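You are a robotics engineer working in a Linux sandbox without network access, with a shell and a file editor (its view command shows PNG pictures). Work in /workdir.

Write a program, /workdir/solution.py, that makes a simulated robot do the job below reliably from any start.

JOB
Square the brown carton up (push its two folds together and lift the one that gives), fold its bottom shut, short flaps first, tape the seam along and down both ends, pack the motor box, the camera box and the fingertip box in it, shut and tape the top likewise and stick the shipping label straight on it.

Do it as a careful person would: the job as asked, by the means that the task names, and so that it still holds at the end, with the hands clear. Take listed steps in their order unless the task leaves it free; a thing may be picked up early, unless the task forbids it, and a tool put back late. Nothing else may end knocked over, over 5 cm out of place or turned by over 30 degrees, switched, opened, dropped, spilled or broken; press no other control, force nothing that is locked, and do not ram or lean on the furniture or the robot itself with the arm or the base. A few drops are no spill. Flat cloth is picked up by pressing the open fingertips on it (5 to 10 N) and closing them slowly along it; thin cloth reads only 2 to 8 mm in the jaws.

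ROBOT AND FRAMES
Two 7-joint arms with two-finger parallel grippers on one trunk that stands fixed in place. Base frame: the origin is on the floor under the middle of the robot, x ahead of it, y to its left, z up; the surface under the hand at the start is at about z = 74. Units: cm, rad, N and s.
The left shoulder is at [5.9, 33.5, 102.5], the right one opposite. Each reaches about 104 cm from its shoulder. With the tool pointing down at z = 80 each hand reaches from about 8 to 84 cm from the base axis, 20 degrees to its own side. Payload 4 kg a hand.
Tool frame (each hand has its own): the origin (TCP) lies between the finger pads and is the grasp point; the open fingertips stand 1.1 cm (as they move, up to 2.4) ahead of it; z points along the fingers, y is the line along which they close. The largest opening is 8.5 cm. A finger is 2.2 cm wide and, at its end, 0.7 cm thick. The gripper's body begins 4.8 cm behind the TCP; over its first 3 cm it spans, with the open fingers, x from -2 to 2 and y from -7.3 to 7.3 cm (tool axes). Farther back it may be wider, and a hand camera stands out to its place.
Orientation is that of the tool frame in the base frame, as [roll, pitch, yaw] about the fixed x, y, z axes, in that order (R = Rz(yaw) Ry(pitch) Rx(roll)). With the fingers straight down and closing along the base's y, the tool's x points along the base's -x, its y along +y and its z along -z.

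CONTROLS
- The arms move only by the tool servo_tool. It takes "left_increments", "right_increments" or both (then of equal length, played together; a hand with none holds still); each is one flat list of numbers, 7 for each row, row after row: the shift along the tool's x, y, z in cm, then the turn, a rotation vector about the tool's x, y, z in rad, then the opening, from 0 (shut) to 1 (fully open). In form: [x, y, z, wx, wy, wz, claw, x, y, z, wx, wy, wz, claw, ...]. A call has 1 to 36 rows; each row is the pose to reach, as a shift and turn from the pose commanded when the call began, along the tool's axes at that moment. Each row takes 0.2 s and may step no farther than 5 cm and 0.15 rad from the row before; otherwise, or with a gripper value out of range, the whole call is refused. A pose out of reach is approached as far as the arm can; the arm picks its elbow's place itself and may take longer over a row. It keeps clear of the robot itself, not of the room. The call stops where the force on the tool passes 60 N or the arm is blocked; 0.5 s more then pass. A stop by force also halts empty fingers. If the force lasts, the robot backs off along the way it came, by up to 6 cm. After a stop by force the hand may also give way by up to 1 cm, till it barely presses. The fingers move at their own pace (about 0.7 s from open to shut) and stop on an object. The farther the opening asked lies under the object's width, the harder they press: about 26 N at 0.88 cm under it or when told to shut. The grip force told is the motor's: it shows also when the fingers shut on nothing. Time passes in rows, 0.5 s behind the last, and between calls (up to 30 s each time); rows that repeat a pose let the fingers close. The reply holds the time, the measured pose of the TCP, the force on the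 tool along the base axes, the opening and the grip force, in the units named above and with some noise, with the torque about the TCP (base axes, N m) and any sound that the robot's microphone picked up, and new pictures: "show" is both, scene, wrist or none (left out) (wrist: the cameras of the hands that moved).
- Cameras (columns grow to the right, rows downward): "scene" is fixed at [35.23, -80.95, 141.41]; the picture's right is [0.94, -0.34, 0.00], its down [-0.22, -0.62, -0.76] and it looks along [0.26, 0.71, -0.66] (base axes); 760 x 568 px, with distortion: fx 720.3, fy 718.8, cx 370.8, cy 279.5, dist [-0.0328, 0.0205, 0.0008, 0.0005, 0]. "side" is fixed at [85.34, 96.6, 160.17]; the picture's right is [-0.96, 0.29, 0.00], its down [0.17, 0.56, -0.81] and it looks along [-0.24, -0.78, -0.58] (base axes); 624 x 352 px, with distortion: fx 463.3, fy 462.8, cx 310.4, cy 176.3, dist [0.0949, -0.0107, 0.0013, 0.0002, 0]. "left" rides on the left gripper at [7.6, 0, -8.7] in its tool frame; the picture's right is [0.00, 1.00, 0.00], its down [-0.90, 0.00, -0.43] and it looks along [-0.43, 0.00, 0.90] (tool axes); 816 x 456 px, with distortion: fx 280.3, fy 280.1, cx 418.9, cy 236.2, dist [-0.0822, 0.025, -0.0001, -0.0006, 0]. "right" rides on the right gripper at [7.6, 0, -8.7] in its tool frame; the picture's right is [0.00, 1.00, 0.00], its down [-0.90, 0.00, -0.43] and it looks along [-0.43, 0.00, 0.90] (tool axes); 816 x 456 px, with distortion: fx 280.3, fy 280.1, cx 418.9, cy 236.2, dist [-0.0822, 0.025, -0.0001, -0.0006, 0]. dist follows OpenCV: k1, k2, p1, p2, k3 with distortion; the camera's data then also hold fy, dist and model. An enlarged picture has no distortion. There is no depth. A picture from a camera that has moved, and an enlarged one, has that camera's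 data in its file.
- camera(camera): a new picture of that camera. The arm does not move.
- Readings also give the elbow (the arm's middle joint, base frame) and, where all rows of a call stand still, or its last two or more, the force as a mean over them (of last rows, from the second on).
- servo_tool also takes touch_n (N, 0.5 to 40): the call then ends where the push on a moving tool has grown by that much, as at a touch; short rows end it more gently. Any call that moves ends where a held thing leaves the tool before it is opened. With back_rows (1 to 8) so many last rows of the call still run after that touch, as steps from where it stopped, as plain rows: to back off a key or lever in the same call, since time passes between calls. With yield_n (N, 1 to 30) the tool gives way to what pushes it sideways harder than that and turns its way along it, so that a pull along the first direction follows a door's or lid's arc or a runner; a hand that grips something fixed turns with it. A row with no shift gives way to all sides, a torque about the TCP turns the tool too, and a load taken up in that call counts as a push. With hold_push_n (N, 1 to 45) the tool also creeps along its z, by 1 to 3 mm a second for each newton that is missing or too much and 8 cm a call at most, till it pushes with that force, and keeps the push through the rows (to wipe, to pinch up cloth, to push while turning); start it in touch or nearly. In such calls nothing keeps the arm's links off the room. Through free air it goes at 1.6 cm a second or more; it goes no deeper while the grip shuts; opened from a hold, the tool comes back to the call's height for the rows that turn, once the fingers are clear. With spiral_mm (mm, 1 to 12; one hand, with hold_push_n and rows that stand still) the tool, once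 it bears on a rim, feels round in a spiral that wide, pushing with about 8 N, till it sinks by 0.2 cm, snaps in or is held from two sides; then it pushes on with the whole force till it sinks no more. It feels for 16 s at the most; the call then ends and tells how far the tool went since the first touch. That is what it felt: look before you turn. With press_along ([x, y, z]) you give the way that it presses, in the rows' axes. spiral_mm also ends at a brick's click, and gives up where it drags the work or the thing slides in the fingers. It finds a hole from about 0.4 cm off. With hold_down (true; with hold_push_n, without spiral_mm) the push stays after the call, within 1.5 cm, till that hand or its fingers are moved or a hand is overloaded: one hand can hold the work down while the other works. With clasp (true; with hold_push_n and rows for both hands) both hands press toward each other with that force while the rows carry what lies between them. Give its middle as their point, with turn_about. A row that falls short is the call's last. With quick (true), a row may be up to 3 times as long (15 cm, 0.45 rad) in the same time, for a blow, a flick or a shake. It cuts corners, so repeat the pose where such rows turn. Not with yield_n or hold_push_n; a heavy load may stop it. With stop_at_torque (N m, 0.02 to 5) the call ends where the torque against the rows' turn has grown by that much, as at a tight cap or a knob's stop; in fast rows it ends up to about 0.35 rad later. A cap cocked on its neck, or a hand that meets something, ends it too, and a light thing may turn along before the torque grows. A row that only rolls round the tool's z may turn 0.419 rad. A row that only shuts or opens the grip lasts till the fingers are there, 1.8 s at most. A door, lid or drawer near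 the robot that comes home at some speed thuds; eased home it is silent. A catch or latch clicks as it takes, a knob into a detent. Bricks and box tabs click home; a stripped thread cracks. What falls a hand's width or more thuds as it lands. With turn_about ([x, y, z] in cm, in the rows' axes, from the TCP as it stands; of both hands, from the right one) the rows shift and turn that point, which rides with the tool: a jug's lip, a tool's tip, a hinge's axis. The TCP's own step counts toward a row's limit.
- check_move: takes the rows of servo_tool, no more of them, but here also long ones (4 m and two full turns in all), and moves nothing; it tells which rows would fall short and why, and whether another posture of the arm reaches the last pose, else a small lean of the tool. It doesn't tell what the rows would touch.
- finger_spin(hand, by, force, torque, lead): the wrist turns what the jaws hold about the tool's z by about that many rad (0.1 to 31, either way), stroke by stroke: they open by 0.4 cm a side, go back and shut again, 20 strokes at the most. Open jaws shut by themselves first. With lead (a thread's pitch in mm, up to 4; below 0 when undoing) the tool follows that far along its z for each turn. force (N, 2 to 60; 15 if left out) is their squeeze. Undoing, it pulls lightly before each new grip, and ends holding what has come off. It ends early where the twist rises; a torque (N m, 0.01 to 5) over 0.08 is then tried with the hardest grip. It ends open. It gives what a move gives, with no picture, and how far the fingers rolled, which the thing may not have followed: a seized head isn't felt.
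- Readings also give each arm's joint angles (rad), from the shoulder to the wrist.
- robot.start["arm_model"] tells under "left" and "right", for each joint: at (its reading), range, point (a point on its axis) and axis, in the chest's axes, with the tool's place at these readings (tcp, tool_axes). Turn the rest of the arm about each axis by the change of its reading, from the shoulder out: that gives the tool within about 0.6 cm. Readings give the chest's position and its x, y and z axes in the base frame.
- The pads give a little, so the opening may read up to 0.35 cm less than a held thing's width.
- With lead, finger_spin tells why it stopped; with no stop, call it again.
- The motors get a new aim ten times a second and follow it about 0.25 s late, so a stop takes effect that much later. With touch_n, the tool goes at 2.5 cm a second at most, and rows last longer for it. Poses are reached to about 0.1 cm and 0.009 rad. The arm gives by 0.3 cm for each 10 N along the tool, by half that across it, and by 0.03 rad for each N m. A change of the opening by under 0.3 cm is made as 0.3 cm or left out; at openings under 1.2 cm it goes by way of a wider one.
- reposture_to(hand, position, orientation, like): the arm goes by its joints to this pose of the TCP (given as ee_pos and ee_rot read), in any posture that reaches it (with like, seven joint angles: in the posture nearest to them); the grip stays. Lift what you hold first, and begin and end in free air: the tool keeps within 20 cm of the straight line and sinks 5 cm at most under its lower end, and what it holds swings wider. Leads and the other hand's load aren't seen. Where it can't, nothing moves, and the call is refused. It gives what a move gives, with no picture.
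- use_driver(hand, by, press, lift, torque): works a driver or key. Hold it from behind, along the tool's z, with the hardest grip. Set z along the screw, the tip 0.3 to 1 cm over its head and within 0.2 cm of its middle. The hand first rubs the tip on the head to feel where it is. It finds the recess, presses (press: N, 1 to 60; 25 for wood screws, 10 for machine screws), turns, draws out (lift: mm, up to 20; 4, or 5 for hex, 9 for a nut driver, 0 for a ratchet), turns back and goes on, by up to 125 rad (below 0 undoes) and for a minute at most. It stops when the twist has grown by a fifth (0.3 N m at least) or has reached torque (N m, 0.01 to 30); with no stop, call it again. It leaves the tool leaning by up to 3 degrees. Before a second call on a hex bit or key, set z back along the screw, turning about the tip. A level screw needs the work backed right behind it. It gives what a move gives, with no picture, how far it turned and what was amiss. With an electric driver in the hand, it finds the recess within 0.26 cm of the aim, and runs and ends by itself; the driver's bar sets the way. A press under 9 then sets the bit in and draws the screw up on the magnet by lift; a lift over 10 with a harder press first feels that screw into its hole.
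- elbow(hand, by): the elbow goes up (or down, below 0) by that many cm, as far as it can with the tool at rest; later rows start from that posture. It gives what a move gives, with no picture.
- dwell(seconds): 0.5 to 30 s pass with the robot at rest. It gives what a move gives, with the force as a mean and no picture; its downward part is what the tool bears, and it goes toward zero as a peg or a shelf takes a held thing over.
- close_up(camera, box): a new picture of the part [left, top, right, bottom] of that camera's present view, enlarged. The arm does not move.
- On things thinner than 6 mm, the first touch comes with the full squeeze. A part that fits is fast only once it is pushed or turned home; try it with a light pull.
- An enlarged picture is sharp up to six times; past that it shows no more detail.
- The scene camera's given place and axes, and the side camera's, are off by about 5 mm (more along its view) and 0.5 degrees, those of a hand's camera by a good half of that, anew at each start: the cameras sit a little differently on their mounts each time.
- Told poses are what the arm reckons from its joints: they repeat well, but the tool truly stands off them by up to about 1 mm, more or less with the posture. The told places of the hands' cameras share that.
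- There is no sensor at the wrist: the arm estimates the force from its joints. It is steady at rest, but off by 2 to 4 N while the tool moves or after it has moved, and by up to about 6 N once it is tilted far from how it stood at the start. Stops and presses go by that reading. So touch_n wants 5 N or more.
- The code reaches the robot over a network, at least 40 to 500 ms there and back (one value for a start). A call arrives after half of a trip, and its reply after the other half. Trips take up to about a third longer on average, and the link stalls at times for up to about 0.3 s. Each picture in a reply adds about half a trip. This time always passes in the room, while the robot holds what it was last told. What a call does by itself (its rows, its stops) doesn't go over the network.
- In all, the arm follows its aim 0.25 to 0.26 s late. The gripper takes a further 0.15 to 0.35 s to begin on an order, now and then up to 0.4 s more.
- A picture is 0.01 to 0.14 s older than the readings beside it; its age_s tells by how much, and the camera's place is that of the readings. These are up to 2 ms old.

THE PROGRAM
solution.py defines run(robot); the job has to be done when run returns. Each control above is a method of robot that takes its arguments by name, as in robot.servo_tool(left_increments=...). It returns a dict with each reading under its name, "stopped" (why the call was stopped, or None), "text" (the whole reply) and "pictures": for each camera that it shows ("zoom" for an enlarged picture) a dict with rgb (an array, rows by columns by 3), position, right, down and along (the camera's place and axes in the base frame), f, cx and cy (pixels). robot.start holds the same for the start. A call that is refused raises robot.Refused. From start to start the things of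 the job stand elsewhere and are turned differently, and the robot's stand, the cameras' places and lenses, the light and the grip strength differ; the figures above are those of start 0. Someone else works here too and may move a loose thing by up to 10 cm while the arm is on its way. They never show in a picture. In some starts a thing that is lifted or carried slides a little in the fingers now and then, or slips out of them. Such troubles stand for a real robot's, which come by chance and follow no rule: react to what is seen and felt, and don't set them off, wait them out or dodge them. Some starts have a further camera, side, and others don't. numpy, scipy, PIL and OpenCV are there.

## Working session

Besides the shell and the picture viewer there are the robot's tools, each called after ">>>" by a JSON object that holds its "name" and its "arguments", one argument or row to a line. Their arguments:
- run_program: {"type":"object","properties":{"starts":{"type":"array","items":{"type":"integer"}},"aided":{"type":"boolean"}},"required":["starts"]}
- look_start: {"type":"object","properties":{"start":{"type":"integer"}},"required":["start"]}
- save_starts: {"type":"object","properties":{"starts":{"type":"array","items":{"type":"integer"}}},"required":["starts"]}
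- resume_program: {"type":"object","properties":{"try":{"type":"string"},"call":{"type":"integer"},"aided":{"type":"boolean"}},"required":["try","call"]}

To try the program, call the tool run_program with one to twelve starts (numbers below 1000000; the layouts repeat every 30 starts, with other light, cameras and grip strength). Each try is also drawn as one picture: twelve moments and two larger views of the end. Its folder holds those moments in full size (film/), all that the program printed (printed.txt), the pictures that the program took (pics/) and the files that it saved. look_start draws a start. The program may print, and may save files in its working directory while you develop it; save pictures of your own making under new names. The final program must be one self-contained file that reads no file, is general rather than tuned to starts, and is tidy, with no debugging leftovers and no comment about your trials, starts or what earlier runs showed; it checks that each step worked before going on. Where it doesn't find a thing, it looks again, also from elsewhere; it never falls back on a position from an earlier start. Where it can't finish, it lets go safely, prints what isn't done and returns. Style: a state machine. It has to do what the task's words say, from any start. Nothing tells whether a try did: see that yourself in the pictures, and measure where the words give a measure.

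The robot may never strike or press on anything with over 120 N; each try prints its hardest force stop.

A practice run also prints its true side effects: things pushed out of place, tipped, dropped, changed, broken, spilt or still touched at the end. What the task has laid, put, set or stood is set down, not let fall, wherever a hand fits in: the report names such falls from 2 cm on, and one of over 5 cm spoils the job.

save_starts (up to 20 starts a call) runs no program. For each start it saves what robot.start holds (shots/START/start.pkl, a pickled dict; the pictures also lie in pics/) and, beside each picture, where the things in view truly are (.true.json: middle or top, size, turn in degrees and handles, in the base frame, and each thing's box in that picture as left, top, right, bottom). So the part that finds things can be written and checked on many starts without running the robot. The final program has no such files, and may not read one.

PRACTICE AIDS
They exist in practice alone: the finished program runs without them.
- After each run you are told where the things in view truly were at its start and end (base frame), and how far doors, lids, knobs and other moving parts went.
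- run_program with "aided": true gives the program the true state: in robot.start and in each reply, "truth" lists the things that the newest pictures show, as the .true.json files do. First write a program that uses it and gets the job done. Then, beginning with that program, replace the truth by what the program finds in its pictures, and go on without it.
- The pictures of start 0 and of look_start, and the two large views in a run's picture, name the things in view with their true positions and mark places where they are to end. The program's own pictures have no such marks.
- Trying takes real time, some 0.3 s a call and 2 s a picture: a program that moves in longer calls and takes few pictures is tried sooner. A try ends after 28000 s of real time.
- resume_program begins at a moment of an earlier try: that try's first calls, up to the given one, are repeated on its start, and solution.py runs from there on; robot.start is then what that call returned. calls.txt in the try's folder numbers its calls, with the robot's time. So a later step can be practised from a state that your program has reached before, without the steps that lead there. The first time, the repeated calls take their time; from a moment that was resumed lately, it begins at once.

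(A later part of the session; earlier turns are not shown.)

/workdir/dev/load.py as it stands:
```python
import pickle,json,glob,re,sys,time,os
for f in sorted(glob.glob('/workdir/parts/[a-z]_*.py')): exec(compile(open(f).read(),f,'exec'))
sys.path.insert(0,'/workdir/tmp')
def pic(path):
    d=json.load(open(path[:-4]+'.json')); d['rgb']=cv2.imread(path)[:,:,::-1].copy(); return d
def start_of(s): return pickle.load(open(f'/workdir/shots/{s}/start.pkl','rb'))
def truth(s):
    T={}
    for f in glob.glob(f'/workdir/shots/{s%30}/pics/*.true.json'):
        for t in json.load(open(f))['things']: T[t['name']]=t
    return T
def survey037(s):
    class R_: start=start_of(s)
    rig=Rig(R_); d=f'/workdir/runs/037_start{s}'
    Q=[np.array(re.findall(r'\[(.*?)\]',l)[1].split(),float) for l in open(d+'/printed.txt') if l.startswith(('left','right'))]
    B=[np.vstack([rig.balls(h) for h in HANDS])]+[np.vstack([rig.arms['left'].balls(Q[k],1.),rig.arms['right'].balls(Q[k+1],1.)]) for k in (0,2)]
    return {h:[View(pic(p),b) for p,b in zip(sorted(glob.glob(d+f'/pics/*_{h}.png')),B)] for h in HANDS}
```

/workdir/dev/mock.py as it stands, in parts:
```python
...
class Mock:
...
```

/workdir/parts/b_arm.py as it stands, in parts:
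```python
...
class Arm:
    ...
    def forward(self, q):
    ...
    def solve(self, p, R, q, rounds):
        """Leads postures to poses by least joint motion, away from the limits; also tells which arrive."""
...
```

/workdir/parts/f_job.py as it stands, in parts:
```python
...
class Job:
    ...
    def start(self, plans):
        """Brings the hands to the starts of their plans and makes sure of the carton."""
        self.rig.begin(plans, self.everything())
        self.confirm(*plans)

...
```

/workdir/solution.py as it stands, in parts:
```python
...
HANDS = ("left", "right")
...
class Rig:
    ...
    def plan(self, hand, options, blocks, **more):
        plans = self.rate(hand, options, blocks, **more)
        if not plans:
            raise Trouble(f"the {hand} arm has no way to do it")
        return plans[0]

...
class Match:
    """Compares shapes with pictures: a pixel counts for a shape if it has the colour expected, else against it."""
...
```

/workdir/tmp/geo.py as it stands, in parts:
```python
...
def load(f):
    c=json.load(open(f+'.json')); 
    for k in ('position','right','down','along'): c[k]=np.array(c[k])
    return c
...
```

```bash
cd /workdir && cat runs/038_start17/printed.txt | head; cat > tmp/d3.py <<'EOF'
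exec(open('/workdir/dev/mock.py').read().split("if __name__")[0])
np.set_printoptions(linewidth=200,suppress=True,precision=2)
m=Mock(start_of(17)); L=pickle.load(open('runs/038_start17/elbow.pkl','rb'))
def null(arm,q):
    tcp,tool,points,axes=arm.forward(q[None]); J=np.concatenate([np.cross(axes, tcp[:, None] - points) / 30, axes], 2)[0]
    n=np.linalg.svd(J.T)[2][-1]; return n
for tag,hand,rec,P in L:
    arm=m.arms[hand]; print(tag,hand,'plan0',P[0],'real0',rec[0][2]); q=rec[0][2]
    for (p0,R0,q0,_),(p,R,q1,D) in zip(rec,rec[1:]):
        qq=q0.copy()
        for d in D: qq=arm.solve(d[0][None],d[1][None],qq[None],2)[0][0]; q=arm.solve(d[0][None],d[1][None],q[None],2)[0][0]
        if tag in('tape','open') or (tag=='carry' and hand=='left'): print('   ',q1,' step err %.2f'%np.abs(qq-q1).max(),'cum %.2f'%np.abs(q-q1).max(),' elbow',arm.forward(q1[None])[2][0,3].round(0),arm.forward(q[None])[2][0,3].round(0))
    print('  end',q1,q)
EOF
OMP_NUM_THREADS=1 python3 tmp/d3.py
```

```text
tape right plan0 [ 0.58 -0.39  0.37  1.98  0.54  0.81  2.81] real0 [ 0.59 -0.39  0.37  1.97  0.55  0.82  2.8 ]
    [ 0.55 -0.34  0.43  2.24  0.59  0.48  2.68]  step err 0.06 cum 0.06  elbow [ -5. -41. 142.] [ -5. -42. 142.]
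    [ 0.5  -0.29  0.25  2.23  0.64  0.52  2.5 ]  step err 0.05 cum 0.12  elbow [ -4. -39. 143.] [ -4. -41. 143.]
    [ 0.5  -0.28  0.09  2.09  0.69  0.75  2.44]  step err 0.04 cum 0.16  elbow [ -4. -39. 143.] [ -3. -41. 143.]
    [ 0.55 -0.1  -0.23  1.99  0.89  1.02  2.12]  step err 0.00 cum 0.18  elbow [  3. -36. 144.] [  3. -36. 144.]
    [ 0.72  0.19 -0.4   1.8   1.03  1.37  1.93]  step err 0.01 cum 0.17  elbow [ 12. -28. 144.] [ 11. -28. 144.]
    [ 0.92  0.49 -0.41  1.52  1.11  1.66  1.93]  step err 0.01 cum 0.17  elbow [ 18. -18. 140.] [ 16. -17. 140.]
    [ 1.07  0.72 -0.36  1.22  1.18  1.82  2.05]  step err 0.04 cum 0.18  elbow [ 20.  -9. 134.] [ 17.  -9. 135.]
    [ 1.07  0.73 -0.36  1.24  1.18  1.8   2.01]  step err 0.06 cum 0.22  elbow [ 20.  -9. 134.] [ 17.  -8. 134.]
    [ 1.03  0.73 -0.38  1.4   1.15  1.67  1.82]  step err 0.05 cum 0.25  elbow [ 21. -10. 134.] [ 17.  -8. 135.]
    [ 0.83  0.42 -0.44  1.7   1.08  1.36  1.65]  step err 0.02 cum 0.30  elbow [ 18. -21. 141.] [ 14. -20. 142.]
    [ 0.88  0.43 -0.45  1.47  1.04  1.51  1.81]  step err 0.01 cum 0.30  elbow [ 17. -20. 141.] [ 14. -19. 141.]
    [ 0.9   0.4  -0.46  1.21  1.03  1.67  2.04]  step err 0.02 cum 0.31  elbow [ 17. -21. 141.] [ 14. -20. 142.]
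  end [ 0.9   0.4  -0.46  1.21  1.03  1.67  2.04] [ 1.08  0.37 -0.15  1.22  0.92  1.59  2.09]
tape right plan0 [ 0.84 -0.44  0.5   1.98  0.71  0.9   2.64] real0 [ 0.84 -0.44  0.5   1.98  0.71  0.9   2.64]
    [ 0.79 -0.39  0.57  2.24  0.78  0.58  2.48]  step err 0.05 cum 0.05  elbow [ -4. -44. 142.] [ -4. -45. 141.]
    [ 0.77 -0.33  0.42  2.23  0.8   0.61  2.34]  step err 0.03 cum 0.09  elbow [ -3. -43. 142.] [ -3. -44. 142.]
    [ 0.79 -0.3   0.28  2.08  0.8   0.84  2.33]  step err 0.03 cum 0.12  elbow [ -2. -42. 143.] [ -1. -43. 143.]
    [ 0.84 -0.1   0.03  1.99  0.91  1.06  2.1 ]  step err 0.01 cum 0.13  elbow [  4. -36. 144.] [  4. -37. 144.]
    [ 0.96  0.17 -0.1   1.8   0.98  1.32  1.97]  step err 0.01 cum 0.13  elbow [ 10. -28. 144.] [ 10. -27. 144.]
    [ 1.09  0.46 -0.14  1.52  1.02  1.56  1.99]  step err 0.01 cum 0.14  elbow [ 15. -17. 140.] [ 13. -16. 140.]
    [ 1.2   0.69 -0.1   1.2   1.04  1.72  2.12]  step err 0.02 cum 0.13  elbow [ 16.  -8. 135.] [ 14.  -8. 135.]
    [ 1.2   0.71 -0.1   1.23  1.04  1.7   2.08]  step err 0.04 cum 0.15  elbow [ 16.  -8. 135.] [ 14.  -7. 135.]
    [ 1.18  0.7  -0.11  1.39  1.02  1.56  1.89]  step err 0.03 cum 0.17  elbow [ 17.  -8. 135.] [ 14.  -8. 135.]
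    [ 1.04  0.38 -0.15  1.7   0.99  1.26  1.72]  step err 0.02 cum 0.20  elbow [ 14. -20. 142.] [ 12. -19. 142.]
    [ 1.06  0.4  -0.17  1.47  0.94  1.42  1.88]  step err 0.01 cum 0.21  elbow [ 14. -19. 141.] [ 12. -18. 141.]
    [ 1.06  0.38 -0.18  1.21  0.93  1.6   2.09]  step err 0.02 cum 0.22  elbow [ 14. -20. 142.] [ 12. -19. 142.]
  end [ 1.06  0.38 -0.18  1.21  0.93  1.6   2.09] [1.2  0.36 0.04 1.23 0.85 1.54 2.13]
tape right plan0 [ 0.43 -0.37  0.29  1.98 -2.69 -0.78 -0.25] real0 [ 0.47 -0.37  0.31  1.97 -2.67 -0.79 -0.27]
    [ 0.43 -0.32  0.34  2.24 -2.63 -0.45 -0.39]  step err 0.07 cum 0.07  elbow [ -6. -39. 143.] [ -5. -40. 142.]
    [ 0.33 -0.28  0.13  2.22 -2.61 -0.49 -0.53]  step err 0.09 cum 0.15  elbow [ -5. -37. 143.] [ -4. -39. 143.]
    [ 0.32 -0.28 -0.05  2.08 -2.52 -0.71 -0.63]  step err 0.05 cum 0.21  elbow [ -5. -37. 143.] [ -4. -39. 143.]
    [ 0.34 -0.1  -0.41  1.98 -2.27 -1.   -1.  ]  step err 0.01 cum 0.24  elbow [  2. -35. 144.] [  3. -36. 144.]
    [ 0.56  0.2  -0.59  1.81 -2.08 -1.4  -1.24]  step err 0.02 cum 0.22  elbow [ 13. -29. 144.] [ 12. -28. 144.]
    [ 0.82  0.52 -0.57  1.52 -1.98 -1.72 -1.24]  step err 0.00 cum 0.19  elbow [ 20. -18. 139.] [ 18. -18. 140.]
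    [ 1.02  0.73 -0.45  1.21 -1.92 -1.86 -1.1 ]  step err 0.01 cum 0.15  elbow [ 21. -10. 134.] [ 19.  -9. 135.]
    [ 1.06  0.74 -0.37  1.24 -1.96 -1.8  -1.13]  step err 0.01 cum 0.11  elbow [ 20.  -9. 134.] [ 19.  -8. 134.]
    [ 1.02  0.73 -0.39  1.39 -1.99 -1.68 -1.32]  step err 0.04 cum 0.14  elbow [ 21.  -9. 134.] [ 19.  -9. 135.]
    [ 0.83  0.41 -0.45  1.7  -2.06 -1.36 -1.49]  step err 0.01 cum 0.16  elbow [ 18. -21. 141.] [ 16. -20. 141.]
    [ 0.87  0.43 -0.46  1.47 -2.1  -1.51 -1.33]  step err 0.00 cum 0.15  elbow [ 18. -20. 141.] [ 16. -20. 141.]
    [ 0.9   0.4  -0.46  1.22 -2.11 -1.67 -1.11]  step err 0.01 cum 0.15  elbow [ 17. -21. 141.] [ 15. -20. 142.]
  end [ 0.9   0.4  -0.46  1.22 -2.11 -1.67 -1.11] [ 0.99  0.39 -0.31  1.22 -2.16 -1.63 -1.08]
carry left plan0 [ 0.05  0.8  -0.25  1.3  -1.05  1.64 -2.23] real0 [ 0.06  0.8  -0.23  1.29 -1.06  1.66 -2.23]
    [ 0.07  0.94 -0.22  1.36 -1.03  1.56 -2.04]  step err 0.02 cum 0.02  elbow [ 40.  31. 127.] [ 40.  32. 127.]
    [ 0.13  0.98 -0.23  1.33 -1.05  1.51 -2.06]  step err 0.02 cum 0.04  elbow [ 41.  29. 126.] [ 41.  30. 126.]
    [ 0.13  0.84 -0.23  1.42 -1.03  1.4  -1.89]  step err 0.01 cum 0.05  elbow [ 37.  29. 131.] [ 37.  30. 131.]
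    [ 0.14  0.72 -0.23  1.52 -1.02  1.25 -1.7 ]  step err 0.01 cum 0.06  elbow [ 33.  30. 134.] [ 34.  31. 134.]
    [ 0.14  0.62 -0.25  1.65 -1.05  1.07 -1.47]  step err 0.01 cum 0.07  elbow [ 30.  30. 137.] [ 31.  31. 137.]
    [ 0.12  0.56 -0.29  1.8  -1.15  0.87 -1.15]  step err 0.01 cum 0.08  elbow [ 28.  31. 138.] [ 28.  32. 138.]
    [ 0.04  0.56 -0.45  1.97 -1.42  0.61 -0.63]  step err 0.05 cum 0.05  elbow [ 28.  33. 138.] [ 29.  33. 138.]
    [ 0.16  0.6  -0.34  2.14 -2.    0.65  0.15]  step err 0.11 cum 0.16  elbow [ 29.  30. 137.] [ 31.  32. 137.]
    [ 0.11  0.63 -0.29  2.19 -1.98  0.72  0.23]  step err 0.02 cum 0.16  elbow [ 31.  31. 137.] [ 32.  34. 136.]
    [ 0.04  0.39 -0.35  2.11 -1.63  0.67 -0.27]  step err 0.02 cum 0.25  elbow [ 22.  33. 142.] [ 23.  36. 141.]
    [ 0.03  0.32 -0.35  2.06 -1.5   0.69 -0.45]  step err 0.01 cum 0.26  elbow [ 19.  33. 143.] [ 20.  36. 142.]
  end [ 0.03  0.32 -0.35  2.06 -1.5   0.69 -0.45] [-0.17  0.36 -0.61  2.06 -1.46  0.59 -0.46]
carry left plan0 [ 0.14  0.69 -0.09  1.36 -1.07  1.6  -2.  ] real0 [ 0.14  0.69 -0.09  1.36 -1.07  1.6  -2.01]
    [ 0.14  0.82 -0.1   1.46 -1.07  1.48 -1.81]  step err 0.02 cum 0.02  elbow [ 37.  29. 131.] [ 37.  30. 131.]
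    [ 0.2   0.86 -0.11  1.44 -1.09  1.43 -1.83]  step err 0.02 cum 0.03  elbow [ 37.  27. 130.] [ 37.  28. 130.]
    [ 0.21  0.72 -0.11  1.53 -1.08  1.3  -1.65]  step err 0.01 cum 0.04  elbow [ 33.  28. 134.] [ 33.  29. 134.]
    [ 0.22  0.61 -0.12  1.64 -1.1   1.14 -1.45]  step err 0.01 cum 0.05  elbow [ 29.  28. 137.] [ 30.  29. 137.]
    [ 0.23  0.52 -0.15  1.78 -1.18  0.94 -1.16]  step err 0.01 cum 0.06  elbow [ 26.  29. 139.] [ 27.  30. 139.]
    [ 0.21  0.48 -0.21  1.94 -1.41  0.74 -0.73]  step err 0.01 cum 0.07  elbow [ 25.  30. 140.] [ 25.  31. 140.]
    [ 0.32  0.49 -0.12  2.12 -1.86  0.72 -0.08]  step err 0.14 cum 0.21  elbow [ 25.  27. 140.] [ 26.  30. 139.]
    [ 0.54  0.6   0.11  2.28 -2.29  0.98  0.52]  step err 0.14 cum 0.29  elbow [ 27.  21. 137.] [ 29.  26. 137.]
    [ 0.46  0.65  0.14  2.33 -2.24  1.08  0.58]  step err 0.01 cum 0.27  elbow [ 29.  22. 136.] [ 31.  27. 136.]
    [ 0.44  0.35  0.12  2.26 -2.01  0.85  0.24]  step err 0.01 cum 0.33  elbow [ 19.  27. 142.] [ 21.  31. 142.]
    [ 0.43  0.27  0.1   2.21 -1.9   0.8   0.09]  step err 0.01 cum 0.34  elbow [ 17.  29. 143.] [ 18.  32. 143.]
  end [ 0.43  0.27  0.1   2.21 -1.9   0.8   0.09] [ 0.15  0.29 -0.24  2.21 -1.93  0.7   0.15]
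short left plan0 [ 0.4   0.32  0.04  1.59 -0.86  1.09 -1.57] real0 [ 0.41  0.32  0.05  1.58 -0.85  1.1  -1.58]
  end [ 0.76  0.45  0.21  1.19 -0.56  1.24 -2.04] [ 0.77  0.45  0.24  1.19 -0.59  1.25 -2.03]
carry right plan0 [-1.06  1.22 -1.56  1.17  0.08  1.8   0.85] real0 [-1.06  1.2  -1.52  1.17  0.05  1.8   0.89]
  end [-1.52  1.62 -1.96  1.92  0.6   0.98  1.87] [-1.56  1.53 -1.85  1.91  0.46  0.92  2.01]
carry right plan0 [-0.68  0.65 -0.2   1.27 -0.64  1.93 -1.29] real0 [-0.68  0.65 -0.19  1.26 -0.64  1.93 -1.29]
  end [-1.25  0.62 -0.48  2.06 -1.08  1.32  0.68] [-1.4   0.7  -0.71  2.05 -1.01  1.18  0.61]
short right plan0 [-0.84  0.45 -0.45  1.44 -0.52  1.63 -1.11] real0 [-0.83  0.45 -0.43  1.44 -0.53  1.64 -1.11]
  end [-0.57  0.28 -0.41  1.46 -0.42  1.53 -1.37] [-0.59  0.28 -0.45  1.46 -0.42  1.52 -1.37]
open right plan0 [-0.54  0.29 -0.27  1.46  0.18  1.37 -1.32] real0 [-0.51  0.29 -0.23  1.46  0.17  1.37 -1.31]
    [-0.52  0.36 -0.24  1.67  0.21  1.1  -1.37]  step err 0.02 cum 0.02  elbow [ 18. -41. 142.] [ 18. -40. 142.]
    [-0.47  0.41 -0.22  1.77  0.23  0.95 -1.44]  step err 0.01 cum 0.01  elbow [ 20. -41. 141.] [ 20. -41. 141.]
    [-0.39  0.34 -0.24  1.75  0.3   1.06 -1.56]  step err 0.03 cum 0.04  elbow [ 18. -39. 142.] [ 19. -38. 142.]
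    [-0.25  0.27 -0.24  1.65  0.39  1.25 -1.69]  step err 0.01 cum 0.04  elbow [ 16. -36. 143.] [ 16. -36. 143.]
    [-0.09  0.24 -0.26  1.57  0.5   1.43 -1.83]  step err 0.01 cum 0.04  elbow [ 16. -34. 143.] [ 16. -34. 143.]
    [ 0.12  0.3  -0.29  1.49  0.6   1.61 -2.04]  step err 0.01 cum 0.04  elbow [ 18. -32. 143.] [ 18. -32. 143.]
    [ 0.04  0.28 -0.3   1.51  0.58  1.56 -1.98]  step err 0.05 cum 0.09  elbow [ 18. -33. 143.] [ 17. -32. 143.]
    [-0.21  0.25 -0.23  1.6   0.45  1.33 -1.7 ]  step err 0.01 cum 0.09  elbow [ 16. -36. 143.] [ 16. -35. 143.]
    [-0.43  0.33 -0.17  1.67  0.31  1.12 -1.45]  step err 0.01 cum 0.08  elbow [ 18. -39. 142.] [ 18. -38. 142.]
    [-0.5   0.3  -0.21  1.52  0.26  1.28 -1.34]  step err 0.03 cum 0.12  elbow [ 16. -39. 143.] [ 17. -38. 143.]
    [-0.49  0.27 -0.2   1.32  0.24  1.49 -1.29]  step err 0.01 cum 0.10  elbow [ 16. -39. 143.] [ 16. -38. 143.]
  end [-0.49  0.27 -0.2   1.32  0.24  1.49 -1.29] [-0.42  0.27 -0.09  1.32  0.21  1.49 -1.25]
```

```bash
cd /workdir; OMP_NUM_THREADS=1 python3 dev/mock.py 17
```

```text
== 17
The carton is packed, taped and labelled.
   open_up.l0:0.9 open_up.r0:1.1 square.l0:1.5 square.r0:1.0 @90(50,-20) turn.l17:1.0 turn.r2:0.7 fold_short.l0:0.1 fold_short.r0:0.1 fold_bottom.l0:0.9 fold_bottom.r0:0.8 fetch_gun.r0:0.4 tape.l3:3.7 tape.r0:1.0 tape.l10:1.5 return_gun.r0:0.5 @0(46,-22) turn.l17:1.1 turn.r4:0.7 @-90(50,-22) turn.l10:1.2 turn.r8:1.7 pack.l13:1.5 stow.l1:3.0 pack.r12:0.8 stow.r0:3.4 pack.r0:0.9 stow.r5:2.6 fold_short.l0:0.1 fold_short.r0:0.2 fold_top.l3:2.2 fold_top.r0:0.4 fold_top.r0:0.8 fetch_gun.r0:0.4 tape.l3:3.7 tape.r0:2.7 tape.l10:1.8 return_gun.r0:0.5 take_label.l2:1.1 lay_label.l0:0.4 lay_label.r0:0.3
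   sim 817 s, 289 calls, cpu 60
```

```bash
cd /workdir && (OMP_NUM_THREADS=1 LIM=3.9 nohup python3 dev/mock.py $(seq 0 2 29) > tmp/mockA.txt 2>&1 &) ; (OMP_NUM_THREADS=1 LIM=3.9 nohup python3 dev/mock.py $(seq 1 2 29) > tmp/mockB.txt 2>&1 &); cat > dev/harness.py <<'EOF'


# ---- dev harness
import sys, traceback, time
RESUME = None
_LOG = []
def print(*a):
    _LOG.append(' '.join(str(x) for x in a))
    with open('log.txt', 'a') as f: f.write(_LOG[-1] + '\n')
def _r(x, n=1): return np.round(np.array(x, float), n).tolist()
class Spy:
    def __init__(s, robot, n=0):
        s.r, s.start, s.Refused, s.n, s.truth, s.pics, s.clock = robot, dict(robot.start), robot.Refused, n, {}, 0, 0
    def __getattr__(s, name):
        def call(**k):
            who = [f.name + ':%d' % (f.lineno - getattr(Job, f.name).__code__.co_firstlineno) for f in traceback.extract_stack() if f.name in _STATES]
            try: r = getattr(s.r, name)(**k)
            except s.Refused as e:
                print('   REFUSED', name, str(e)[:200]); raise
            s.n += 1; s.clock = r.get('clock', s.clock)
            for t in r.get('truth') or []: s.truth[t['name']] = t
            if name == 'camera':
                s.pics += 1; print('  #%d pic%d %s' % (s.n, s.pics, k['camera']))
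            else:
                hs = [h for h in HANDS if h + '_increments' in k or k.get('hand') == h]
                heard = [l for l in r['text'].split('\n') if l.startswith('heard')]
                print('  #%d %.0fs %s %s' % (s.n, r['clock'], who[-1] if who else '', 'S' if name == 'servo_tool' else name[:4]),
                      *['%s%s F%s w%.2f' % (h[0], _r(r[h + '_ee_pos']), _r(r[h + '_force'], 0), r[h + '_gripper_width']) for h in hs],
                      *heard, ('STOP ' + r['stopped'][:150]) if r['stopped'] else '')
            return r
        return call
_STATES = {'survey', 'place_flat', 'open_up', 'square', 'turn', 'fold_short', 'fold_bottom', 'fold_top', 'fetch_gun', 'tape', 'return_gun', 'check_tape',
           'pack', 'stow', 'take_label', 'lay_label', 'press_label', 'carry', 'pick', 'set_down', 'hand_over', 'back_off', 'let_go', 'watch', 'look_for', 'look_round'}
_STATES = {n for n in _STATES if hasattr(Job, n)}
_MAIN = _STATES - {'carry', 'pick', 'set_down', 'hand_over', 'back_off', 'let_go', 'watch', 'look_for', 'look_round'}
def _short(t): return '%s(%s)' % (type(t).__name__, ' '.join('%.1f' % v for v in t)) if t is not None else None
def _truth_carton(spy):
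    T = spy.truth; out = []
    for n, t in T.items():
        if n.startswith('brown carton ') and 'turned_to' in t: out.append(''.join(w[0] for w in n.split()[2:]) + ':%.0f' % t['turned_to'])
    c = [np.array(T[n]['centre']) for n in ('brown carton', 'brown carton back wall') if n in T]
    return (_r(np.mean(c, 0)) if len(c) == 2 else '?'), _r(T['brown carton']['yaw'] + 90) if 'brown carton' in T else '', ' '.join(sorted(out))
def _hook(job, spy):
    np.set_printoptions(precision=6, threshold=10 ** 6, linewidth=10 ** 6)
    def wrap_state(name):
        f = getattr(job, name)
        def g(*a, **k):
            if sys._getframe(1).f_code.co_name == 'run':
                st = {k_: v for k_, v in job.__dict__.items() if k_ != 'rig' and not callable(v)}
                st['visits'] = Counter(st['visits']); st['visits'][name] -= 1
                rig = dict(aim=job.rig.aim, load=job.rig.load, reading={k_: v for k_, v in job.rig.reading.items() if k_ not in ('pictures', 'truth', 'text', 'arm_model')})
                open('state_%03d_%s.txt' % (spy.n, name), 'w').write(repr(dict(job=st, rig=rig, n=spy.n, state=name, start={k_: spy.start[k_] for k_ in ('arm_model', 'chest position', 'chest axes')})))
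                print('== %s  call %d  t %.0f  cpu %.0f' % (name, spy.n, spy.clock, time.process_time()))
            return f(*a, **k)
        setattr(job, name, g)
    for name in _MAIN: wrap_state(name)
    def after(name, say):
        f = getattr(job, name, None)
        def g(*a, **k):
            spy.truth = {} if name == 'watch' else spy.truth
            try: r = f(*a, **k)
            except Trouble:
                print('  >', name, 'TROUBLE', say(None, *a)); raise
            print('  >', name, say(r, *a)); return r
        if f: setattr(job, name, g)
    names = {'gun': 'red tape gun', 'label': 'shipping label'}
    def seen(r, n, *a):
        t = spy.truth.get(names.get(n, n))
        return '%s %s %s true %s' % (n, r, _short(job.places.get(n) or job.packed.get(n)), t and (_r(t['centre']), t['yaw']))
    after('watch', lambda r, *a: '%s true %s' % (_short(job.carton), _truth_carton(spy)))
    after('see', seen); after('lies_inside', seen)
    after('station', lambda r, *a: _short(r)); after('measure_grip', lambda r, *a: '%s %s' % (r, _short(job.grip)))
    after('confirm', lambda r, *a: '')
    fit, agree = Match.fit, Match.agreement
    def agreement(m, state):
        a = agree(m, state); print('  > agreement %.2f %s' % (a, _short(state))); return a
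    Match.agreement = agreement
    travel = job.rig.travel
    def tr(hand, plan, blocks):
        if len(plan.path) > 1: print('  > plan %s #%d cost %.1f' % (hand, plan.index, plan.cost))
        return travel(hand, plan, blocks)
    job.rig.travel = tr
    for fn in _WATCHED:
        def wrapf(f, fn=fn):
            def g(*a, **k):
                r = f(*a, **k); print('  >', fn, _r(r, 2) if isinstance(r, np.ndarray) else r.front if isinstance(r, Bench) else _short(r) if isinstance(r, tuple) else r); return r
            return g
        if fn in globals(): globals()[fn] = wrapf(globals()[fn])
    snap = job.snap
    def sn(*a, **k):
        v = snap(*a, **k); np.save('balls_%03d.npy' % spy.pics, v.robot_balls); return v
    job.snap = sn
_WATCHED = ('tape_contrasts', 'label_on', 'find_bench', 'find_flat_carton', 'tape_shows')
def run(robot):
    spy = Spy(robot); state = 'survey'
    if RESUME:
        S = eval(RESUME, {**globals(), 'array': np.array, 'float64': np.float64, 'nan': np.nan}); spy.n = S['n']; state = S['state']
        spy.start = {**S['rig']['reading'], **S['start']}
    job = Job(spy)
    if RESUME:
        job.__dict__.update(S['job']); job.rig.aim, job.rig.load = S['rig']['aim'], S['rig']['load']; job.troubles = Counter()
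    _hook(job, spy)
    if STOP_AT:
        def stop(): raise SystemExit
        setattr(job, STOP_AT, stop)
    try: job.run(state)
    except SystemExit: print('stopped for dev')
    except Exception: print(traceback.format_exc())
    sys.stdout.write('\n'.join([l[:110] for l in _LOG if not l.startswith((' ', '=='))][-5:])[-420:] + '\n')
STOP_AT = None
EOF
cat > mk.sh <<'EOF'
#!/bin/bash
# ./mk.sh [statefile|-] [stop_at]   builds solution.py with the dev harness
cd /workdir; cat parts/[a-z]_*.py dev/harness.py > solution.py
if [ -n "$1" ] && [ "$1" != - ]; then python3 -c "import sys;print('RESUME =',repr(open(sys.argv[1]).read()))" $1 >> solution.py; fi
if [ -n "$2" ]; then echo "STOP_AT = '$2'" >> solution.py; fi
python3 -m py_compile solution.py && echo built
EOF
./mk.sh; python3 -c "
import json,glob
d=json.load(open('/workdir/shots/17/pics/000_scene.true.json')); print(d['things'][:1], [t for t in d['things'] if 'wall' in t['name']][:1])"
```

```text
built
[{'name': 'brown carton', 'centre': [47.5, -15.9, 74.2], 'size': [22.0, 10.1, 0.4], 'yaw': -90.0, 'tilt': 0, 'foot_top_z': [74.0, 74.3], 'box': [308, 260, 411, 329]}] [{'name': 'brown carton back wall', 'centre': [47.5, -34.1, 75.2], 'moves': 'turns', 'axis': [-1.0, 0.0, 0.0], 'pivot': [47.5, -45.1, 75.0], 'now': 178.0, 'shut_open': [90.0, 0.0], 'box': [367, 173, 468, 260]}]
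```

```bash
cd /workdir && sed -i "s/'turned_to' in t/'now' in t/; s/t\['turned_to'\]/t['now']/" dev/harness.py && ./mk.sh && sleep 240; cat tmp/mockA.txt tmp/mockB.txt
```

```text
built
== 0
tape: the arms have no way to tape the carton
tape: the arms have no way to tape the carton
tape: the arms have no way to tape the carton
tape: the arms have no way to tape the carton
Not done: tape the top, stick the label on.
   @90(52,-22) tape.l11:10.1 @0(50,-22) @-90(52,-24)
   sim 699 s, 253 calls, cpu 74
== 2
pack: no hand can take the fingertip box
pack: no hand can take the fingertip box
pack: no hand can take the fingertip box
pack: no hand can take the fingertip box
Not done: pack the fingertip box, shut the top, tape the top, stick the label on.
   @90(50,-18) @0(50,-22) @-90(52,-18)
   sim 535 s, 194 calls, cpu 68
== 4
open_up: the two arms have no way to do it
open_up: the two arms have no way to do it
open_up: the two arms have no way to do it
open_up: the two arms have no way to do it
Not done: square the carton, fold the bottom shut, tape the bottom, pack the motor box, pack the camera box, pack the fingertip box, shut the top, tape the top, stick the label on.
   
   sim 53 s, 26 calls, cpu 10
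== 6
tape: the arms have no way to tape the carton
tape: the arms have no way to tape the carton
tape: the arms have no way to tape the carton
tape: the arms have no way to tape the carton
Not done: tape the bottom, pack the motor box, pack the camera box, pack the fingertip box, shut the top, tape the top, stick the label on.
   @90(50,-28)
   sim 225 s, 83 calls, cpu 37
== 8
tape: the arms have no way to tape the carton
tape: the arms have no way to tape the carton
tape: the arms have no way to tape the carton
tape: the arms have no way to tape the carton
Not done: tape the bottom, pack the motor box, pack the camera box, pack the fingertip box, shut the top, tape the top, stick the label on.
   @90(52,-26)
   sim 240 s, 86 calls, cpu 35
== 10
open_up: the two arms have no way to do it
open_up: the two arms have no way to do it
open_up: the two arms have no way to do it
open_up: the two arms have no way to do it
Not done: square the carton, fold the bottom shut, tape the bottom, pack the motor box, pack the camera box, pack the fingertip box, shut the top, tape the top, stick the label on.
   
   sim 57 s, 27 calls, cpu 10
== 1
square: the arms have no way to square the carton
square: the arms have no way to square the carton
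square: the arms have no way to square the carton
square: the arms have no way to square the carton
Not done: square the carton, fold the bottom shut, tape the bottom, pack the motor box, pack the camera box, pack the fingertip box, shut the top, tape the top, stick the label on.
   
   sim 87 s, 37 calls, cpu 16
== 3
tape: the arms have no way to tape the carton
tape: the arms have no way to tape the carton
tape: the arms have no way to tape the carton
tape: the arms have no way to tape the carton
Not done: tape the bottom, pack the motor box, pack the camera box, pack the fingertip box, shut the top, tape the top, stick the label on.
   square.l12:8.7 @90(52,-26)
   sim 235 s, 86 calls, cpu 37
== 5
open_up: the two arms have no way to do it
open_up: the two arms have no way to do it
open_up: the two arms have no way to do it
open_up: the two arms have no way to do it
Not done: square the carton, fold the bottom shut, tape the bottom, pack the motor box, pack the camera box, pack the fingertip box, shut the top, tape the top, stick the label on.
   
   sim 58 s, 26 calls, cpu 10
== 7
tape: the arms have no way to tape the carton
tape: the arms have no way to tape the carton
tape: the arms have no way to tape the carton
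tape: the arms have no way to tape the carton
Not done: tape the top, stick the label on.
   @90(52,-22) tape.l11:10.7 @0(50,-24) @-90(52,-24) hand_over.r28:6.3
   sim 715 s, 257 calls, cpu 76
== 9
tape: the arms have no way to tape the carton
tape: the arms have no way to tape the carton
tape: the arms have no way to tape the carton
tape: the arms have no way to tape the carton
Not done: tape the top, stick the label on.
   @90(52,-22) tape.l11:8.5 @0(50,-20) @-90(54,-18)
   sim 659 s, 234 calls, cpu 70
```

>>> {"name": "run_program", "arguments": {
  "starts": [17],
  "aided": true
}}

```text
start 17: the program ran to its end; ended at 474 s after 180 calls; force stops 0; side effects: none; picture: runs/039_start17/film.png
truly, at the start (base frame, cm): brown carton middle [47.5, -15.9, 74.2], turned -90.0 degrees; motor box middle [34.8, 15.4, 76.0], turned -173.0 degrees; brown carton inside top [43.0, -15.9, 83.4], turned -90.0 degrees; camera box middle [37.1, 24.5, 75.7], turned 124.0 degrees; fingertip box middle [47.4, 11.3, 75.5], turned -44.0 degrees; shipping label middle [59.0, 8.0, 81.5], turned -90.0 degrees; label feeder middle [61.6, 8.0, 77.7], turned -90.0 degrees; masking tape middle [58.5, 27.0, 75.2], turned -90.0 degrees; brown carton back wall middle [47.5, -34.1, 75.2], turned to 178.0 degrees (shut 90.0, open 0.0); brown carton right wall middle [47.5, -36.0, 74.5], turned to 2.0 degrees (shut 90.0, open 0.0); brown carton back bottom flap middle [37.8, -34.1, 75.2], turned to 0.0 degrees (shut 90.0, open 0.0); brown carton back top flap middle [57.2, -34.1, 75.2], turned to 0.0 degrees (shut 90.0, open 0.0); brown carton left wall middle [47.5, -14.0, 74.9], turned to 2.0 degrees (shut 90.0, open 0.0); brown carton right bottom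 flap middle [38.2, -36.0, 74.5], turned to -0.0 degrees (shut 90.0, open 0.0); brown carton right top flap middle [56.8, -36.0, 74.5], turned to -0.0 degrees (shut 90.0, open 0.0); brown carton left bottom flap middle [38.2, -14.0, 74.9], turned to 0.0 degrees (shut 90.0, open 0.0)
truly, at the end (base frame, cm): brown carton middle [44.8, -19.2, 88.2], turned -112.0 degrees; motor box middle [34.8, 15.4, 76.0], turned -173.0 degrees; brown carton inside top [53.4, -22.7, 92.7], turned -112.0 degrees; camera box middle [37.1, 24.5, 75.7], turned 124.0 degrees; fingertip box middle [47.4, 11.3, 75.5], turned -44.0 degrees; shipping label middle [59.0, 8.0, 81.5], turned -90.0 degrees; brown carton right bottom flap middle [50.9, -28.9, 93.4], turned to 83.8 degrees (shut 90.0, open 0.0); brown carton right wall middle [49.2, -33.1, 88.2], turned to 89.8 degrees (shut 90.0, open 0.0); brown carton front bottom flap middle [45.5, -19.5, 97.9], turned to 9.7 degrees (shut 90.0, open 0.0); brown carton back bottom flap middle [61.3, -26.0, 97.9], turned to 8.7 degrees (shut 90.0, open 0.0); brown carton right top flap middle [49.2, -33.1, 78.9], turned to 0.0 degrees (shut 90.0, open 0.0); brown carton back wall middle [62.0, -26.2, 88.2], turned to 90.2 degrees (shut 90.0, open 0.0); brown carton left bottom flap middle [55.8, -16.6, 93.5], turned to 82.5 degrees (shut 90.0, open 0.0); red tape gun middle [50.9, -59.6, 76.9], turned 10.0 degrees; brown carton front top flap middle [44.7, -19.2, 78.6], turned to -0.4 degrees (shut 90.0, open 0.0); brown carton back top flap middle [61.7, -26.1, 78.6], turned to 3.7 degrees (shut 90.0, open 0.0)
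truly, parts that move: brown carton back wall turns from 90 (shut) to 0 (open) degrees: 178 at the start, 45 to 178 on the way, 90.2 at the end; brown carton right wall turns from 90 (shut) to 0 (open) degrees: 2 at the start, 2 to 135 on the way, 89.8 at the end; brown carton back bottom flap turns from 90 (shut) to 0 (open) degrees: 0 at the start, -0.7 to 20.9 on the way, 8.7 at the end; brown carton back top flap turns from 90 (shut) to 0 (open) degrees: 0 at the start, -8.1 to 5.5 on the way, 3.7 at the end; brown carton left wall turns from 90 (shut) to 0 (open) degrees: 2 at the start, 2 to 135.1 on the way, 89.8 at the end; brown carton right bottom flap turns from 90 (shut) to 0 (open) degrees: -0 at the start, -2.3 to 157.6 on the way, 83.8 at the end; brown carton right top flap turns from 90 (shut) to 0 (open) degrees: -0 at the start, -0 to -0 on the way, 0 at the end; brown carton left bottom flap turns from 90 (shut) to 0 (open) degrees: 0 at the start, 0 to 155.8 on the way, 82.5 at the end
ped in row 13 (right hand): the arm was blocked; the commanded pose is now the measured one
fold_bottom: stopped in row 13 (right hand): the arm was blocked; the commanded pose is now the measured one
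fold_bottom: stopped in row 13 (right hand): the arm was blocked; the commanded pose is now the measured one
Not done: fold the bottom shut, tape the bottom, pack the motor box, pack the camera box, pack the fingertip b
```

```bash
cd /workdir && sed -n 1,150p runs/039_start17/log.txt | cut -c1-220
```

```text
== survey  call 0  t 0  cpu 1
  #1 1s survey:4 S l[52.2, 15.2, 107.0] F[-1.0, -0.0, -1.0] w8.52 r[47.2, -27.0, 107.1] F[-0.0, 0.0, 0.0] w8.52 
  #2 pic1 left
  #3 pic2 right
  #4 4s survey:9 repo l[39.8, 10.0, 113.3] F[-1.0, -0.0, 0.0] w8.52 
  #5 7s survey:9 repo r[33.4, -42.0, 112.3] F[-0.0, 1.0, 1.0] w8.52 
  #6 pic3 left
  #7 pic4 right
  #8 11s survey:9 repo l[37.5, 12.6, 110.3] F[0.0, -0.0, 1.0] w8.52 
  #9 12s survey:9 repo r[37.4, -44.6, 110.3] F[1.0, -1.0, 1.0] w8.52 
  #10 pic5 left
  #11 pic6 right
  #12 17s survey:9 repo l[48.0, 25.6, 109.9] F[-1.0, -2.0, -1.0] w8.52 
  #13 22s survey:9 repo r[41.4, -56.1, 109.9] F[0.0, 1.0, 2.0] w8.52 
  #14 pic7 left
  #15 pic8 right
  > find_bench 28.5
  > agreement 0.94 Place(50.9 -59.6 9.6)
  > see gun True Place(50.9 -59.6 9.6) true ([50.9, -59.6, 76.9], 10.0)
  > agreement 0.98 Place(59.0 8.1 0.0)
  > see label True Place(59.0 8.1 0.0) true ([59.0, 8.0, 81.5], -90.0)
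  > agreement 0.81 Place(34.8 15.6 7.0)
  > see motor box True Place(34.8 15.6 7.0) true ([34.8, 15.4, 76.0], -173.0)
  > agreement 0.90 Place(37.1 24.8 122.1)
  > see camera box True Place(37.1 24.8 122.1) true ([37.1, 24.5, 75.7], 124.0)
  > agreement 0.87 Place(47.5 11.4 135.5)
  > see fingertip box True Place(47.5 11.4 135.5) true ([47.4, 11.3, 75.5], -44.0)
  > agreement 1.00 Carton(47.5 -24.9 -0.2 0.0 3.0 0.0 0.0 0.0 0.0)
  > find_flat_carton Carton(47.5 -24.9 -0.2 0.0 3.0 0.0 0.0 0.0 0.0)
== place_flat  call 15  t 22  cpu 5
== open_up  call 15  t 22  cpu 9
  > plan left #0 cost 0.9
  #16 42s open_up:9 repo l[47.6, -1.9, 90.5] F[1.0, 0.0, -0.0] w8.52 
  > plan right #0 cost 1.0
  #17 53s open_up:9 repo r[47.4, -47.4, 90.8] F[-0.0, -1.0, 1.0] w8.52 
  #18 54s open_up:9 S l[47.6, -2.0, 90.5] F[-1.0, 1.0, 0.0] w0.00 r[47.3, -47.3, 90.8] F[0.0, -0.0, 0.0] w0.00 
  #19 pic9 left
  #20 pic10 right
  > confirm 
  #21 57s open_up:10 S l[47.6, -1.9, 78.2] F[-1.0, -0.0, 0.0] w0.00 r[47.4, -47.3, 78.6] F[0.0, -0.0, 2.0] w0.00 
  #22 62s open_up:11 S l[47.8, -3.5, 76.5] F[-2.0, 18.0, 5.0] w0.00 r[47.3, -45.1, 81.0] F[0.0, -20.0, 3.0] w0.00 
  #23 70s open_up:12 S l[47.6, -7.0, 76.6] F[-1.0, -1.0, 2.0] w0.00 r[47.4, -44.4, 88.6] F[-1.0, -2.0, 1.0] w0.00 
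  #24 72s open_up:12 S l[47.6, -5.9, 76.5] F[-0.0, -2.0, -0.0] w0.00 r[47.3, -50.4, 82.0] F[-0.0, 0.0, 1.0] w0.00 
  #25 74s open_up:15 S l[47.6, -5.8, 90.4] F[-0.0, -2.0, 0.0] w0.00 r[47.4, -50.3, 96.0] F[0.0, -0.0, 1.0] w0.00 
== square  call 25  t 74  cpu 9
  #26 77s watch:3 repo l[43.6, -13.3, 106.8] F[1.0, -0.0, -2.0] w0.00 
  #27 80s watch:3 repo r[43.4, -42.6, 106.8] F[-1.0, 2.0, 1.0] w0.00 
  #28 pic11 left
  #29 pic12 right
  > agreement 1.00 Carton(47.5 -28.1 0.0 0.0 24.9 0.0 0.0 0.0 0.0)
  > watch Carton(47.5 -28.1 0.0 0.0 24.9 0.0 0.0 0.0 0.0) true ([47.6, -28.2, 78.2], 0.0, 'bbf:0 btf:0 bw:155 fbf:0 lbf:0 ltf:0 lw:25 rbf:-0 rtf:-0 rw:25')
  > plan left #0 cost 1.6
  #30 87s square:15 repo l[32.4, -36.0, 106.1] F[0.0, -2.0, 1.0] w0.00 
  #31 91s square:15 repo l[26.0, -19.0, 90.2] F[1.0, 0.0, 2.0] w0.00 
  > plan right #0 cost 1.2
  #32 94s square:15 repo r[47.6, -51.5, 92.8] F[-1.0, -1.0, 1.0] w0.00 
  #33 95s square:15 S l[26.1, -19.0, 90.2] F[0.0, 0.0, 1.0] w0.00 r[47.4, -51.5, 92.8] F[-1.0, -1.0, 1.0] w0.00 
  #34 pic13 left
  #35 pic14 right
  > confirm 
  #36 98s square:16 S l[30.3, -20.5, 78.7] F[1.0, 0.0, 3.0] w0.00 r[47.4, -51.5, 82.9] F[-0.0, 0.0, 0.0] w0.00 
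  #37 100s square:17 S l[32.5, -21.4, 76.6] F[-3.0, 2.0, 8.0] w0.00 r[47.4, -51.5, 82.9] F[-0.0, 0.0, 0.0] w0.00 
  #38 108s square:18 S l[32.6, -21.3, 76.5] F[-1.0, 2.0, 7.0] w0.00 r[47.4, -19.7, 90.1] F[-0.0, -2.0, 3.0] w0.00 
  #39 110s square:18 S l[32.5, -21.5, 76.5] F[0.0, -1.0, 5.0] w0.00 r[47.4, -18.1, 88.9] F[-2.0, -3.0, 3.0] w0.00 
  #40 113s square:19 S l[32.5, -21.4, 76.5] F[-0.0, -0.0, 6.0] w0.00 r[47.4, -34.7, 94.1] F[-0.0, -0.0, 1.0] w0.00 
  #41 116s square:21 S l[26.0, -18.8, 90.3] F[1.0, 1.0, -0.0] w0.00 r[47.4, -34.7, 104.1] F[0.0, 0.0, -0.0] w0.00 
== square  call 41  t 116  cpu 12
  #42 121s watch:3 repo l[32.6, -29.9, 102.7] F[1.0, -1.0, 1.0] w0.00 
  #43 124s watch:3 repo l[41.0, -5.0, 105.6] F[-0.0, -1.0, 0.0] w0.00 
  #44 126s watch:3 repo l[43.6, -5.1, 112.1] F[-0.0, -1.0, -1.0] w0.00 
  #45 130s watch:3 repo r[43.5, -34.4, 112.0] F[0.0, 0.0, 1.0] w0.00 
  #46 pic15 left
  #47 pic16 right
  > agreement 0.99 Carton(48.0 -18.8 -0.4 0.0 45.9 0.0 0.0 0.0 0.0)
  > watch Carton(48.0 -18.8 -0.4 0.0 45.9 0.0 0.0 0.0 0.0) true ([48.1, -18.8, 81.0], -1.0, 'bbf:0 btf:-1 bw:134 fbf:-0 lbf:0 ltf:1 lw:46 rbf:-1 rtf:-0 rw:46')
  > plan left #10 cost 1.9
  #48 142s square:15 repo l[26.1, -11.3, 90.3] F[2.0, 3.0, 2.0] w0.00 
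  > plan right #0 cost 0.2
  #49 146s square:15 repo r[47.9, -40.2, 98.8] F[-1.0, 0.0, 1.0] w0.00 
  #50 147s square:15 S l[26.2, -11.4, 90.2] F[1.0, 3.0, 2.0] w0.00 r[47.9, -40.3, 98.8] F[-0.0, 0.0, 1.0] w0.00 
  #51 pic17 left
  #52 pic18 right
  > confirm 
  #53 150s square:16 S l[30.6, -11.4, 78.6] F[1.0, 1.0, 3.0] w0.00 r[47.9, -40.2, 88.8] F[1.0, -1.0, 1.0] w0.00 
  #54 152s square:17 S l[32.9, -11.5, 76.6] F[-3.0, 3.0, 10.0] w0.00 r[47.9, -40.2, 88.9] F[1.0, -1.0, 0.0] w0.00 
  #55 160s square:18 S l[33.0, -11.6, 76.5] F[-1.0, 2.0, 7.0] w0.00 r[48.1, -12.3, 89.9] F[-7.0, -26.0, 26.0] w0.00 
  #56 163s square:19 S l[33.0, -11.6, 76.5] F[-2.0, 2.0, 7.0] w0.00 r[48.0, -27.3, 94.0] F[-1.0, -1.0, 1.0] w0.00 
  #57 166s square:21 S l[26.2, -11.4, 90.2] F[1.0, 1.0, 1.0] w0.00 r[48.0, -27.3, 104.1] F[-0.0, -2.0, 0.0] w0.00 
== square  call 57  t 166  cpu 15
  #58 172s watch:3 repo l[37.7, 5.2, 108.6] F[0.0, -0.0, -0.0] w0.00 
  #59 176s watch:3 repo r[44.1, -27.1, 112.1] F[-0.0, 1.0, 0.0] w0.00 
  #60 pic19 left
  #61 pic20 right
  > agreement 0.99 Carton(48.2 -16.4 -4.2 0.0 74.6 0.0 0.0 0.0 0.0)
  > watch Carton(48.2 -16.4 -4.2 0.0 74.6 0.0 0.0 0.0 0.0) true ([48.2, -16.3, 83.2], -4.0, 'bbf:-1 btf:-1 bw:105 fbf:-0 ftf:0 lbf:1 ltf:1 lw:75 rbf:-1 rtf:-0 rw:75')
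  > plan left #1 cost 1.4
  #62 181s square:15 repo l[32.8, 3.9, 116.3] F[2.0, 1.0, 1.0] w0.00 
  #63 185s square:15 repo l[31.5, -3.8, 107.9] F[1.0, 0.0, 2.0] w0.00 
  #64 187s square:15 repo l[27.1, -11.6, 90.4] F[1.0, 1.0, 2.0] w0.00 
  > plan right #0 cost 0.2
  #65 191s square:15 repo r[46.9, -33.5, 104.2] F[-1.0, -2.0, 1.0] w0.00 
  #66 192s square:15 S l[27.3, -11.5, 90.4] F[0.0, 0.0, 1.0] w0.00 r[47.0, -33.6, 104.2] F[-1.0, -1.0, 2.0] w0.00 
  #67 pic21 left
  #68 pic22 right
  > confirm 
  #69 195s square:16 S l[31.3, -13.3, 78.9] F[1.0, 2.0, 1.0] w0.00 r[46.9, -33.6, 94.2] F[-0.0, -1.0, 0.0] w0.00 
  #70 197s square:17 S l[33.6, -14.4, 76.8] F[-3.0, 4.0, 10.0] w0.00 r[46.9, -33.5, 94.2] F[0.0, -2.0, -0.0] w0.00 
  #71 203s square:18 S l[33.6, -14.5, 76.6] F[-1.0, 2.0, 7.0] w0.00 r[48.4, -13.3, 89.5] F[-8.0, -21.0, 22.0] w0.00 
  #72 207s square:19 S l[33.6, -14.5, 76.6] F[-1.0, 2.0, 7.0] w0.00 r[47.3, -28.8, 94.1] F[0.0, -0.0, 1.0] w0.00 
  #73 210s square:21 S l[27.2, -11.4, 90.3] F[1.0, 1.0, 0.0] w0.00 r[47.3, -28.7, 104.0] F[0.0, -2.0, 0.0] w0.00 
== square  call 73  t 210  cpu 17
  #74 212s watch:3 repo l[30.7, -6.0, 108.7] F[0.0, -1.0, 0.0] w0.00 
  #75 216s watch:3 repo l[33.6, 3.3, 114.1] F[1.0, 0.0, 1.0] w0.00 
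  #76 218s watch:3 repo l[39.2, 4.2, 108.6] F[-0.0, -1.0, 1.0] w0.00 
  #77 222s watch:3 repo r[43.4, -28.3, 112.1] F[-1.0, 1.0, 1.0] w0.00 
  #78 pic23 left
  #79 pic24 right
  > agreement 0.99 Carton(48.9 -15.7 -5.8 0.0 84.0 0.0 0.0 0.0 0.0)
  > watch Carton(48.9 -15.7 -5.8 0.0 84.0 0.0 0.0 0.0 0.0) true ([48.9, -15.6, 83.4], -6.0, 'bbf:-1 btf:-1 bw:96 fbf:-0 lbf:1 ltf:1 lw:84 rbf:-1 rtf:-0 rw:84')
  > plan left #1 cost 1.4
  #80 227s square:15 repo l[37.3, -1.2, 109.2] F[1.0, 1.0, -0.0] w0.00 
  #81 232s square:15 repo l[29.0, -13.3, 97.3] F[1.0, 1.0, 1.0] w0.00 
  #82 234s square:15 repo l[27.9, -11.7, 90.4] F[2.0, -0.0, 2.0] w0.00 
  > plan right #0 cost 0.2
  #83 238s square:15 repo r[47.4, -31.0, 104.9] F[0.0, -2.0, 1.0] w0.00 
  #84 239s square:15 S l[28.0, -11.6, 90.4] F[1.0, -1.0, 1.0] w0.00 r[47.3, -31.1, 105.0] F[0.0, -2.0, 0.0] w0.00 
  #85 pic25 left
  #86 pic26 right
  > confirm 
  #87 241s square:16 S l[32.0, -13.6, 78.9] F[1.0, 0.0, 2.0] w0.00 r[47.4, -31.1, 95.0] F[-0.0, -1.0, 1.0] w0.00 
  #88 244s square:17 S l[34.2, -14.7, 76.8] F[-2.0, 3.0, 9.0] w0.00 r[47.3, -31.1, 95.0] F[-0.0, -1.0, 1.0] w0.00 
  #89 248s square:18 S l[34.3, -14.7, 76.6] F[-0.0, 1.0, 6.0] w0.00 r[49.0, -13.8, 89.5] F[-6.0, -17.0, 17.0] w0.00 
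  #90 252s square:19 S l[34.3, -14.7, 76.6] F[-1.0, 1.0, 6.0] w0.00 r[47.5, -29.4, 94.1] F[0.0, -2.0, 0.0] w0.00 
  #91 255s square:21 S l[28.0, -11.6, 90.4] F[1.0, 1.0, 0.0] w0.00 r[47.5, -29.4, 104.0] F[-0.0, -2.0, -0.0] w0.00 
== square  call 91  t 255  cpu 20
  #92 256s watch:3 repo l[24.2, -8.3, 91.8] F[2.0, -1.0, 1.0] w0.00 
  #93 259s watch:3 repo l[26.9, -16.3, 98.6] F[0.0, -1.0, -0.0] w0.00 
  #94 263s watch:3 repo l[46.6, 0.4, 112.1] F[-0.0, -1.0, -1.0] w0.00 
  #95 267s watch:3 repo r[43.6, -29.0, 112.1] F[0.0, 0.0, 1.0] w0.00 
  #96 pic27 left
  #97 pic28 right
  > agreement 0.99 Carton(49.6 -15.5 -7.2 0.0 88.3 0.0 0.0 0.0 0.0)
  > watch Carton(49.6 -15.5 -7.2 0.0 88.3 0.0 0.0 0.0 0.0) true ([49.6, -15.4, 83.4], -7.0, 'bbf:-1 btf:-1 bw:92 fbf:-0 lbf:1 ltf:1 lw:88 rbf:-1 rtf:-0 rw:88')
== turn  call 97  t 267  cpu 21
  > station Carton(50.0 -22.0 0.0 90.0 88.3 0.0 0.0 0.0 0.0)
  > plan left #13 cost 0.2
  #98 283s carry:2 repo l[51.4, 1.2, 96.9] F[0.0, -1.0, 1.0] w0.00 
  > plan right #2 cost 1.4
  #99 292s carry:2 repo r[47.2, -32.2, 96.6] F[1.0, 4.0, 2.0] w0.00 
  #100 294s carry:2 S l[51.4, 1.2, 96.8] F[2.0, -0.0, 1.0] w4.28 r[47.1, -32.3, 96.5] F[-0.0, 4.0, 3.0] w4.28 
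```

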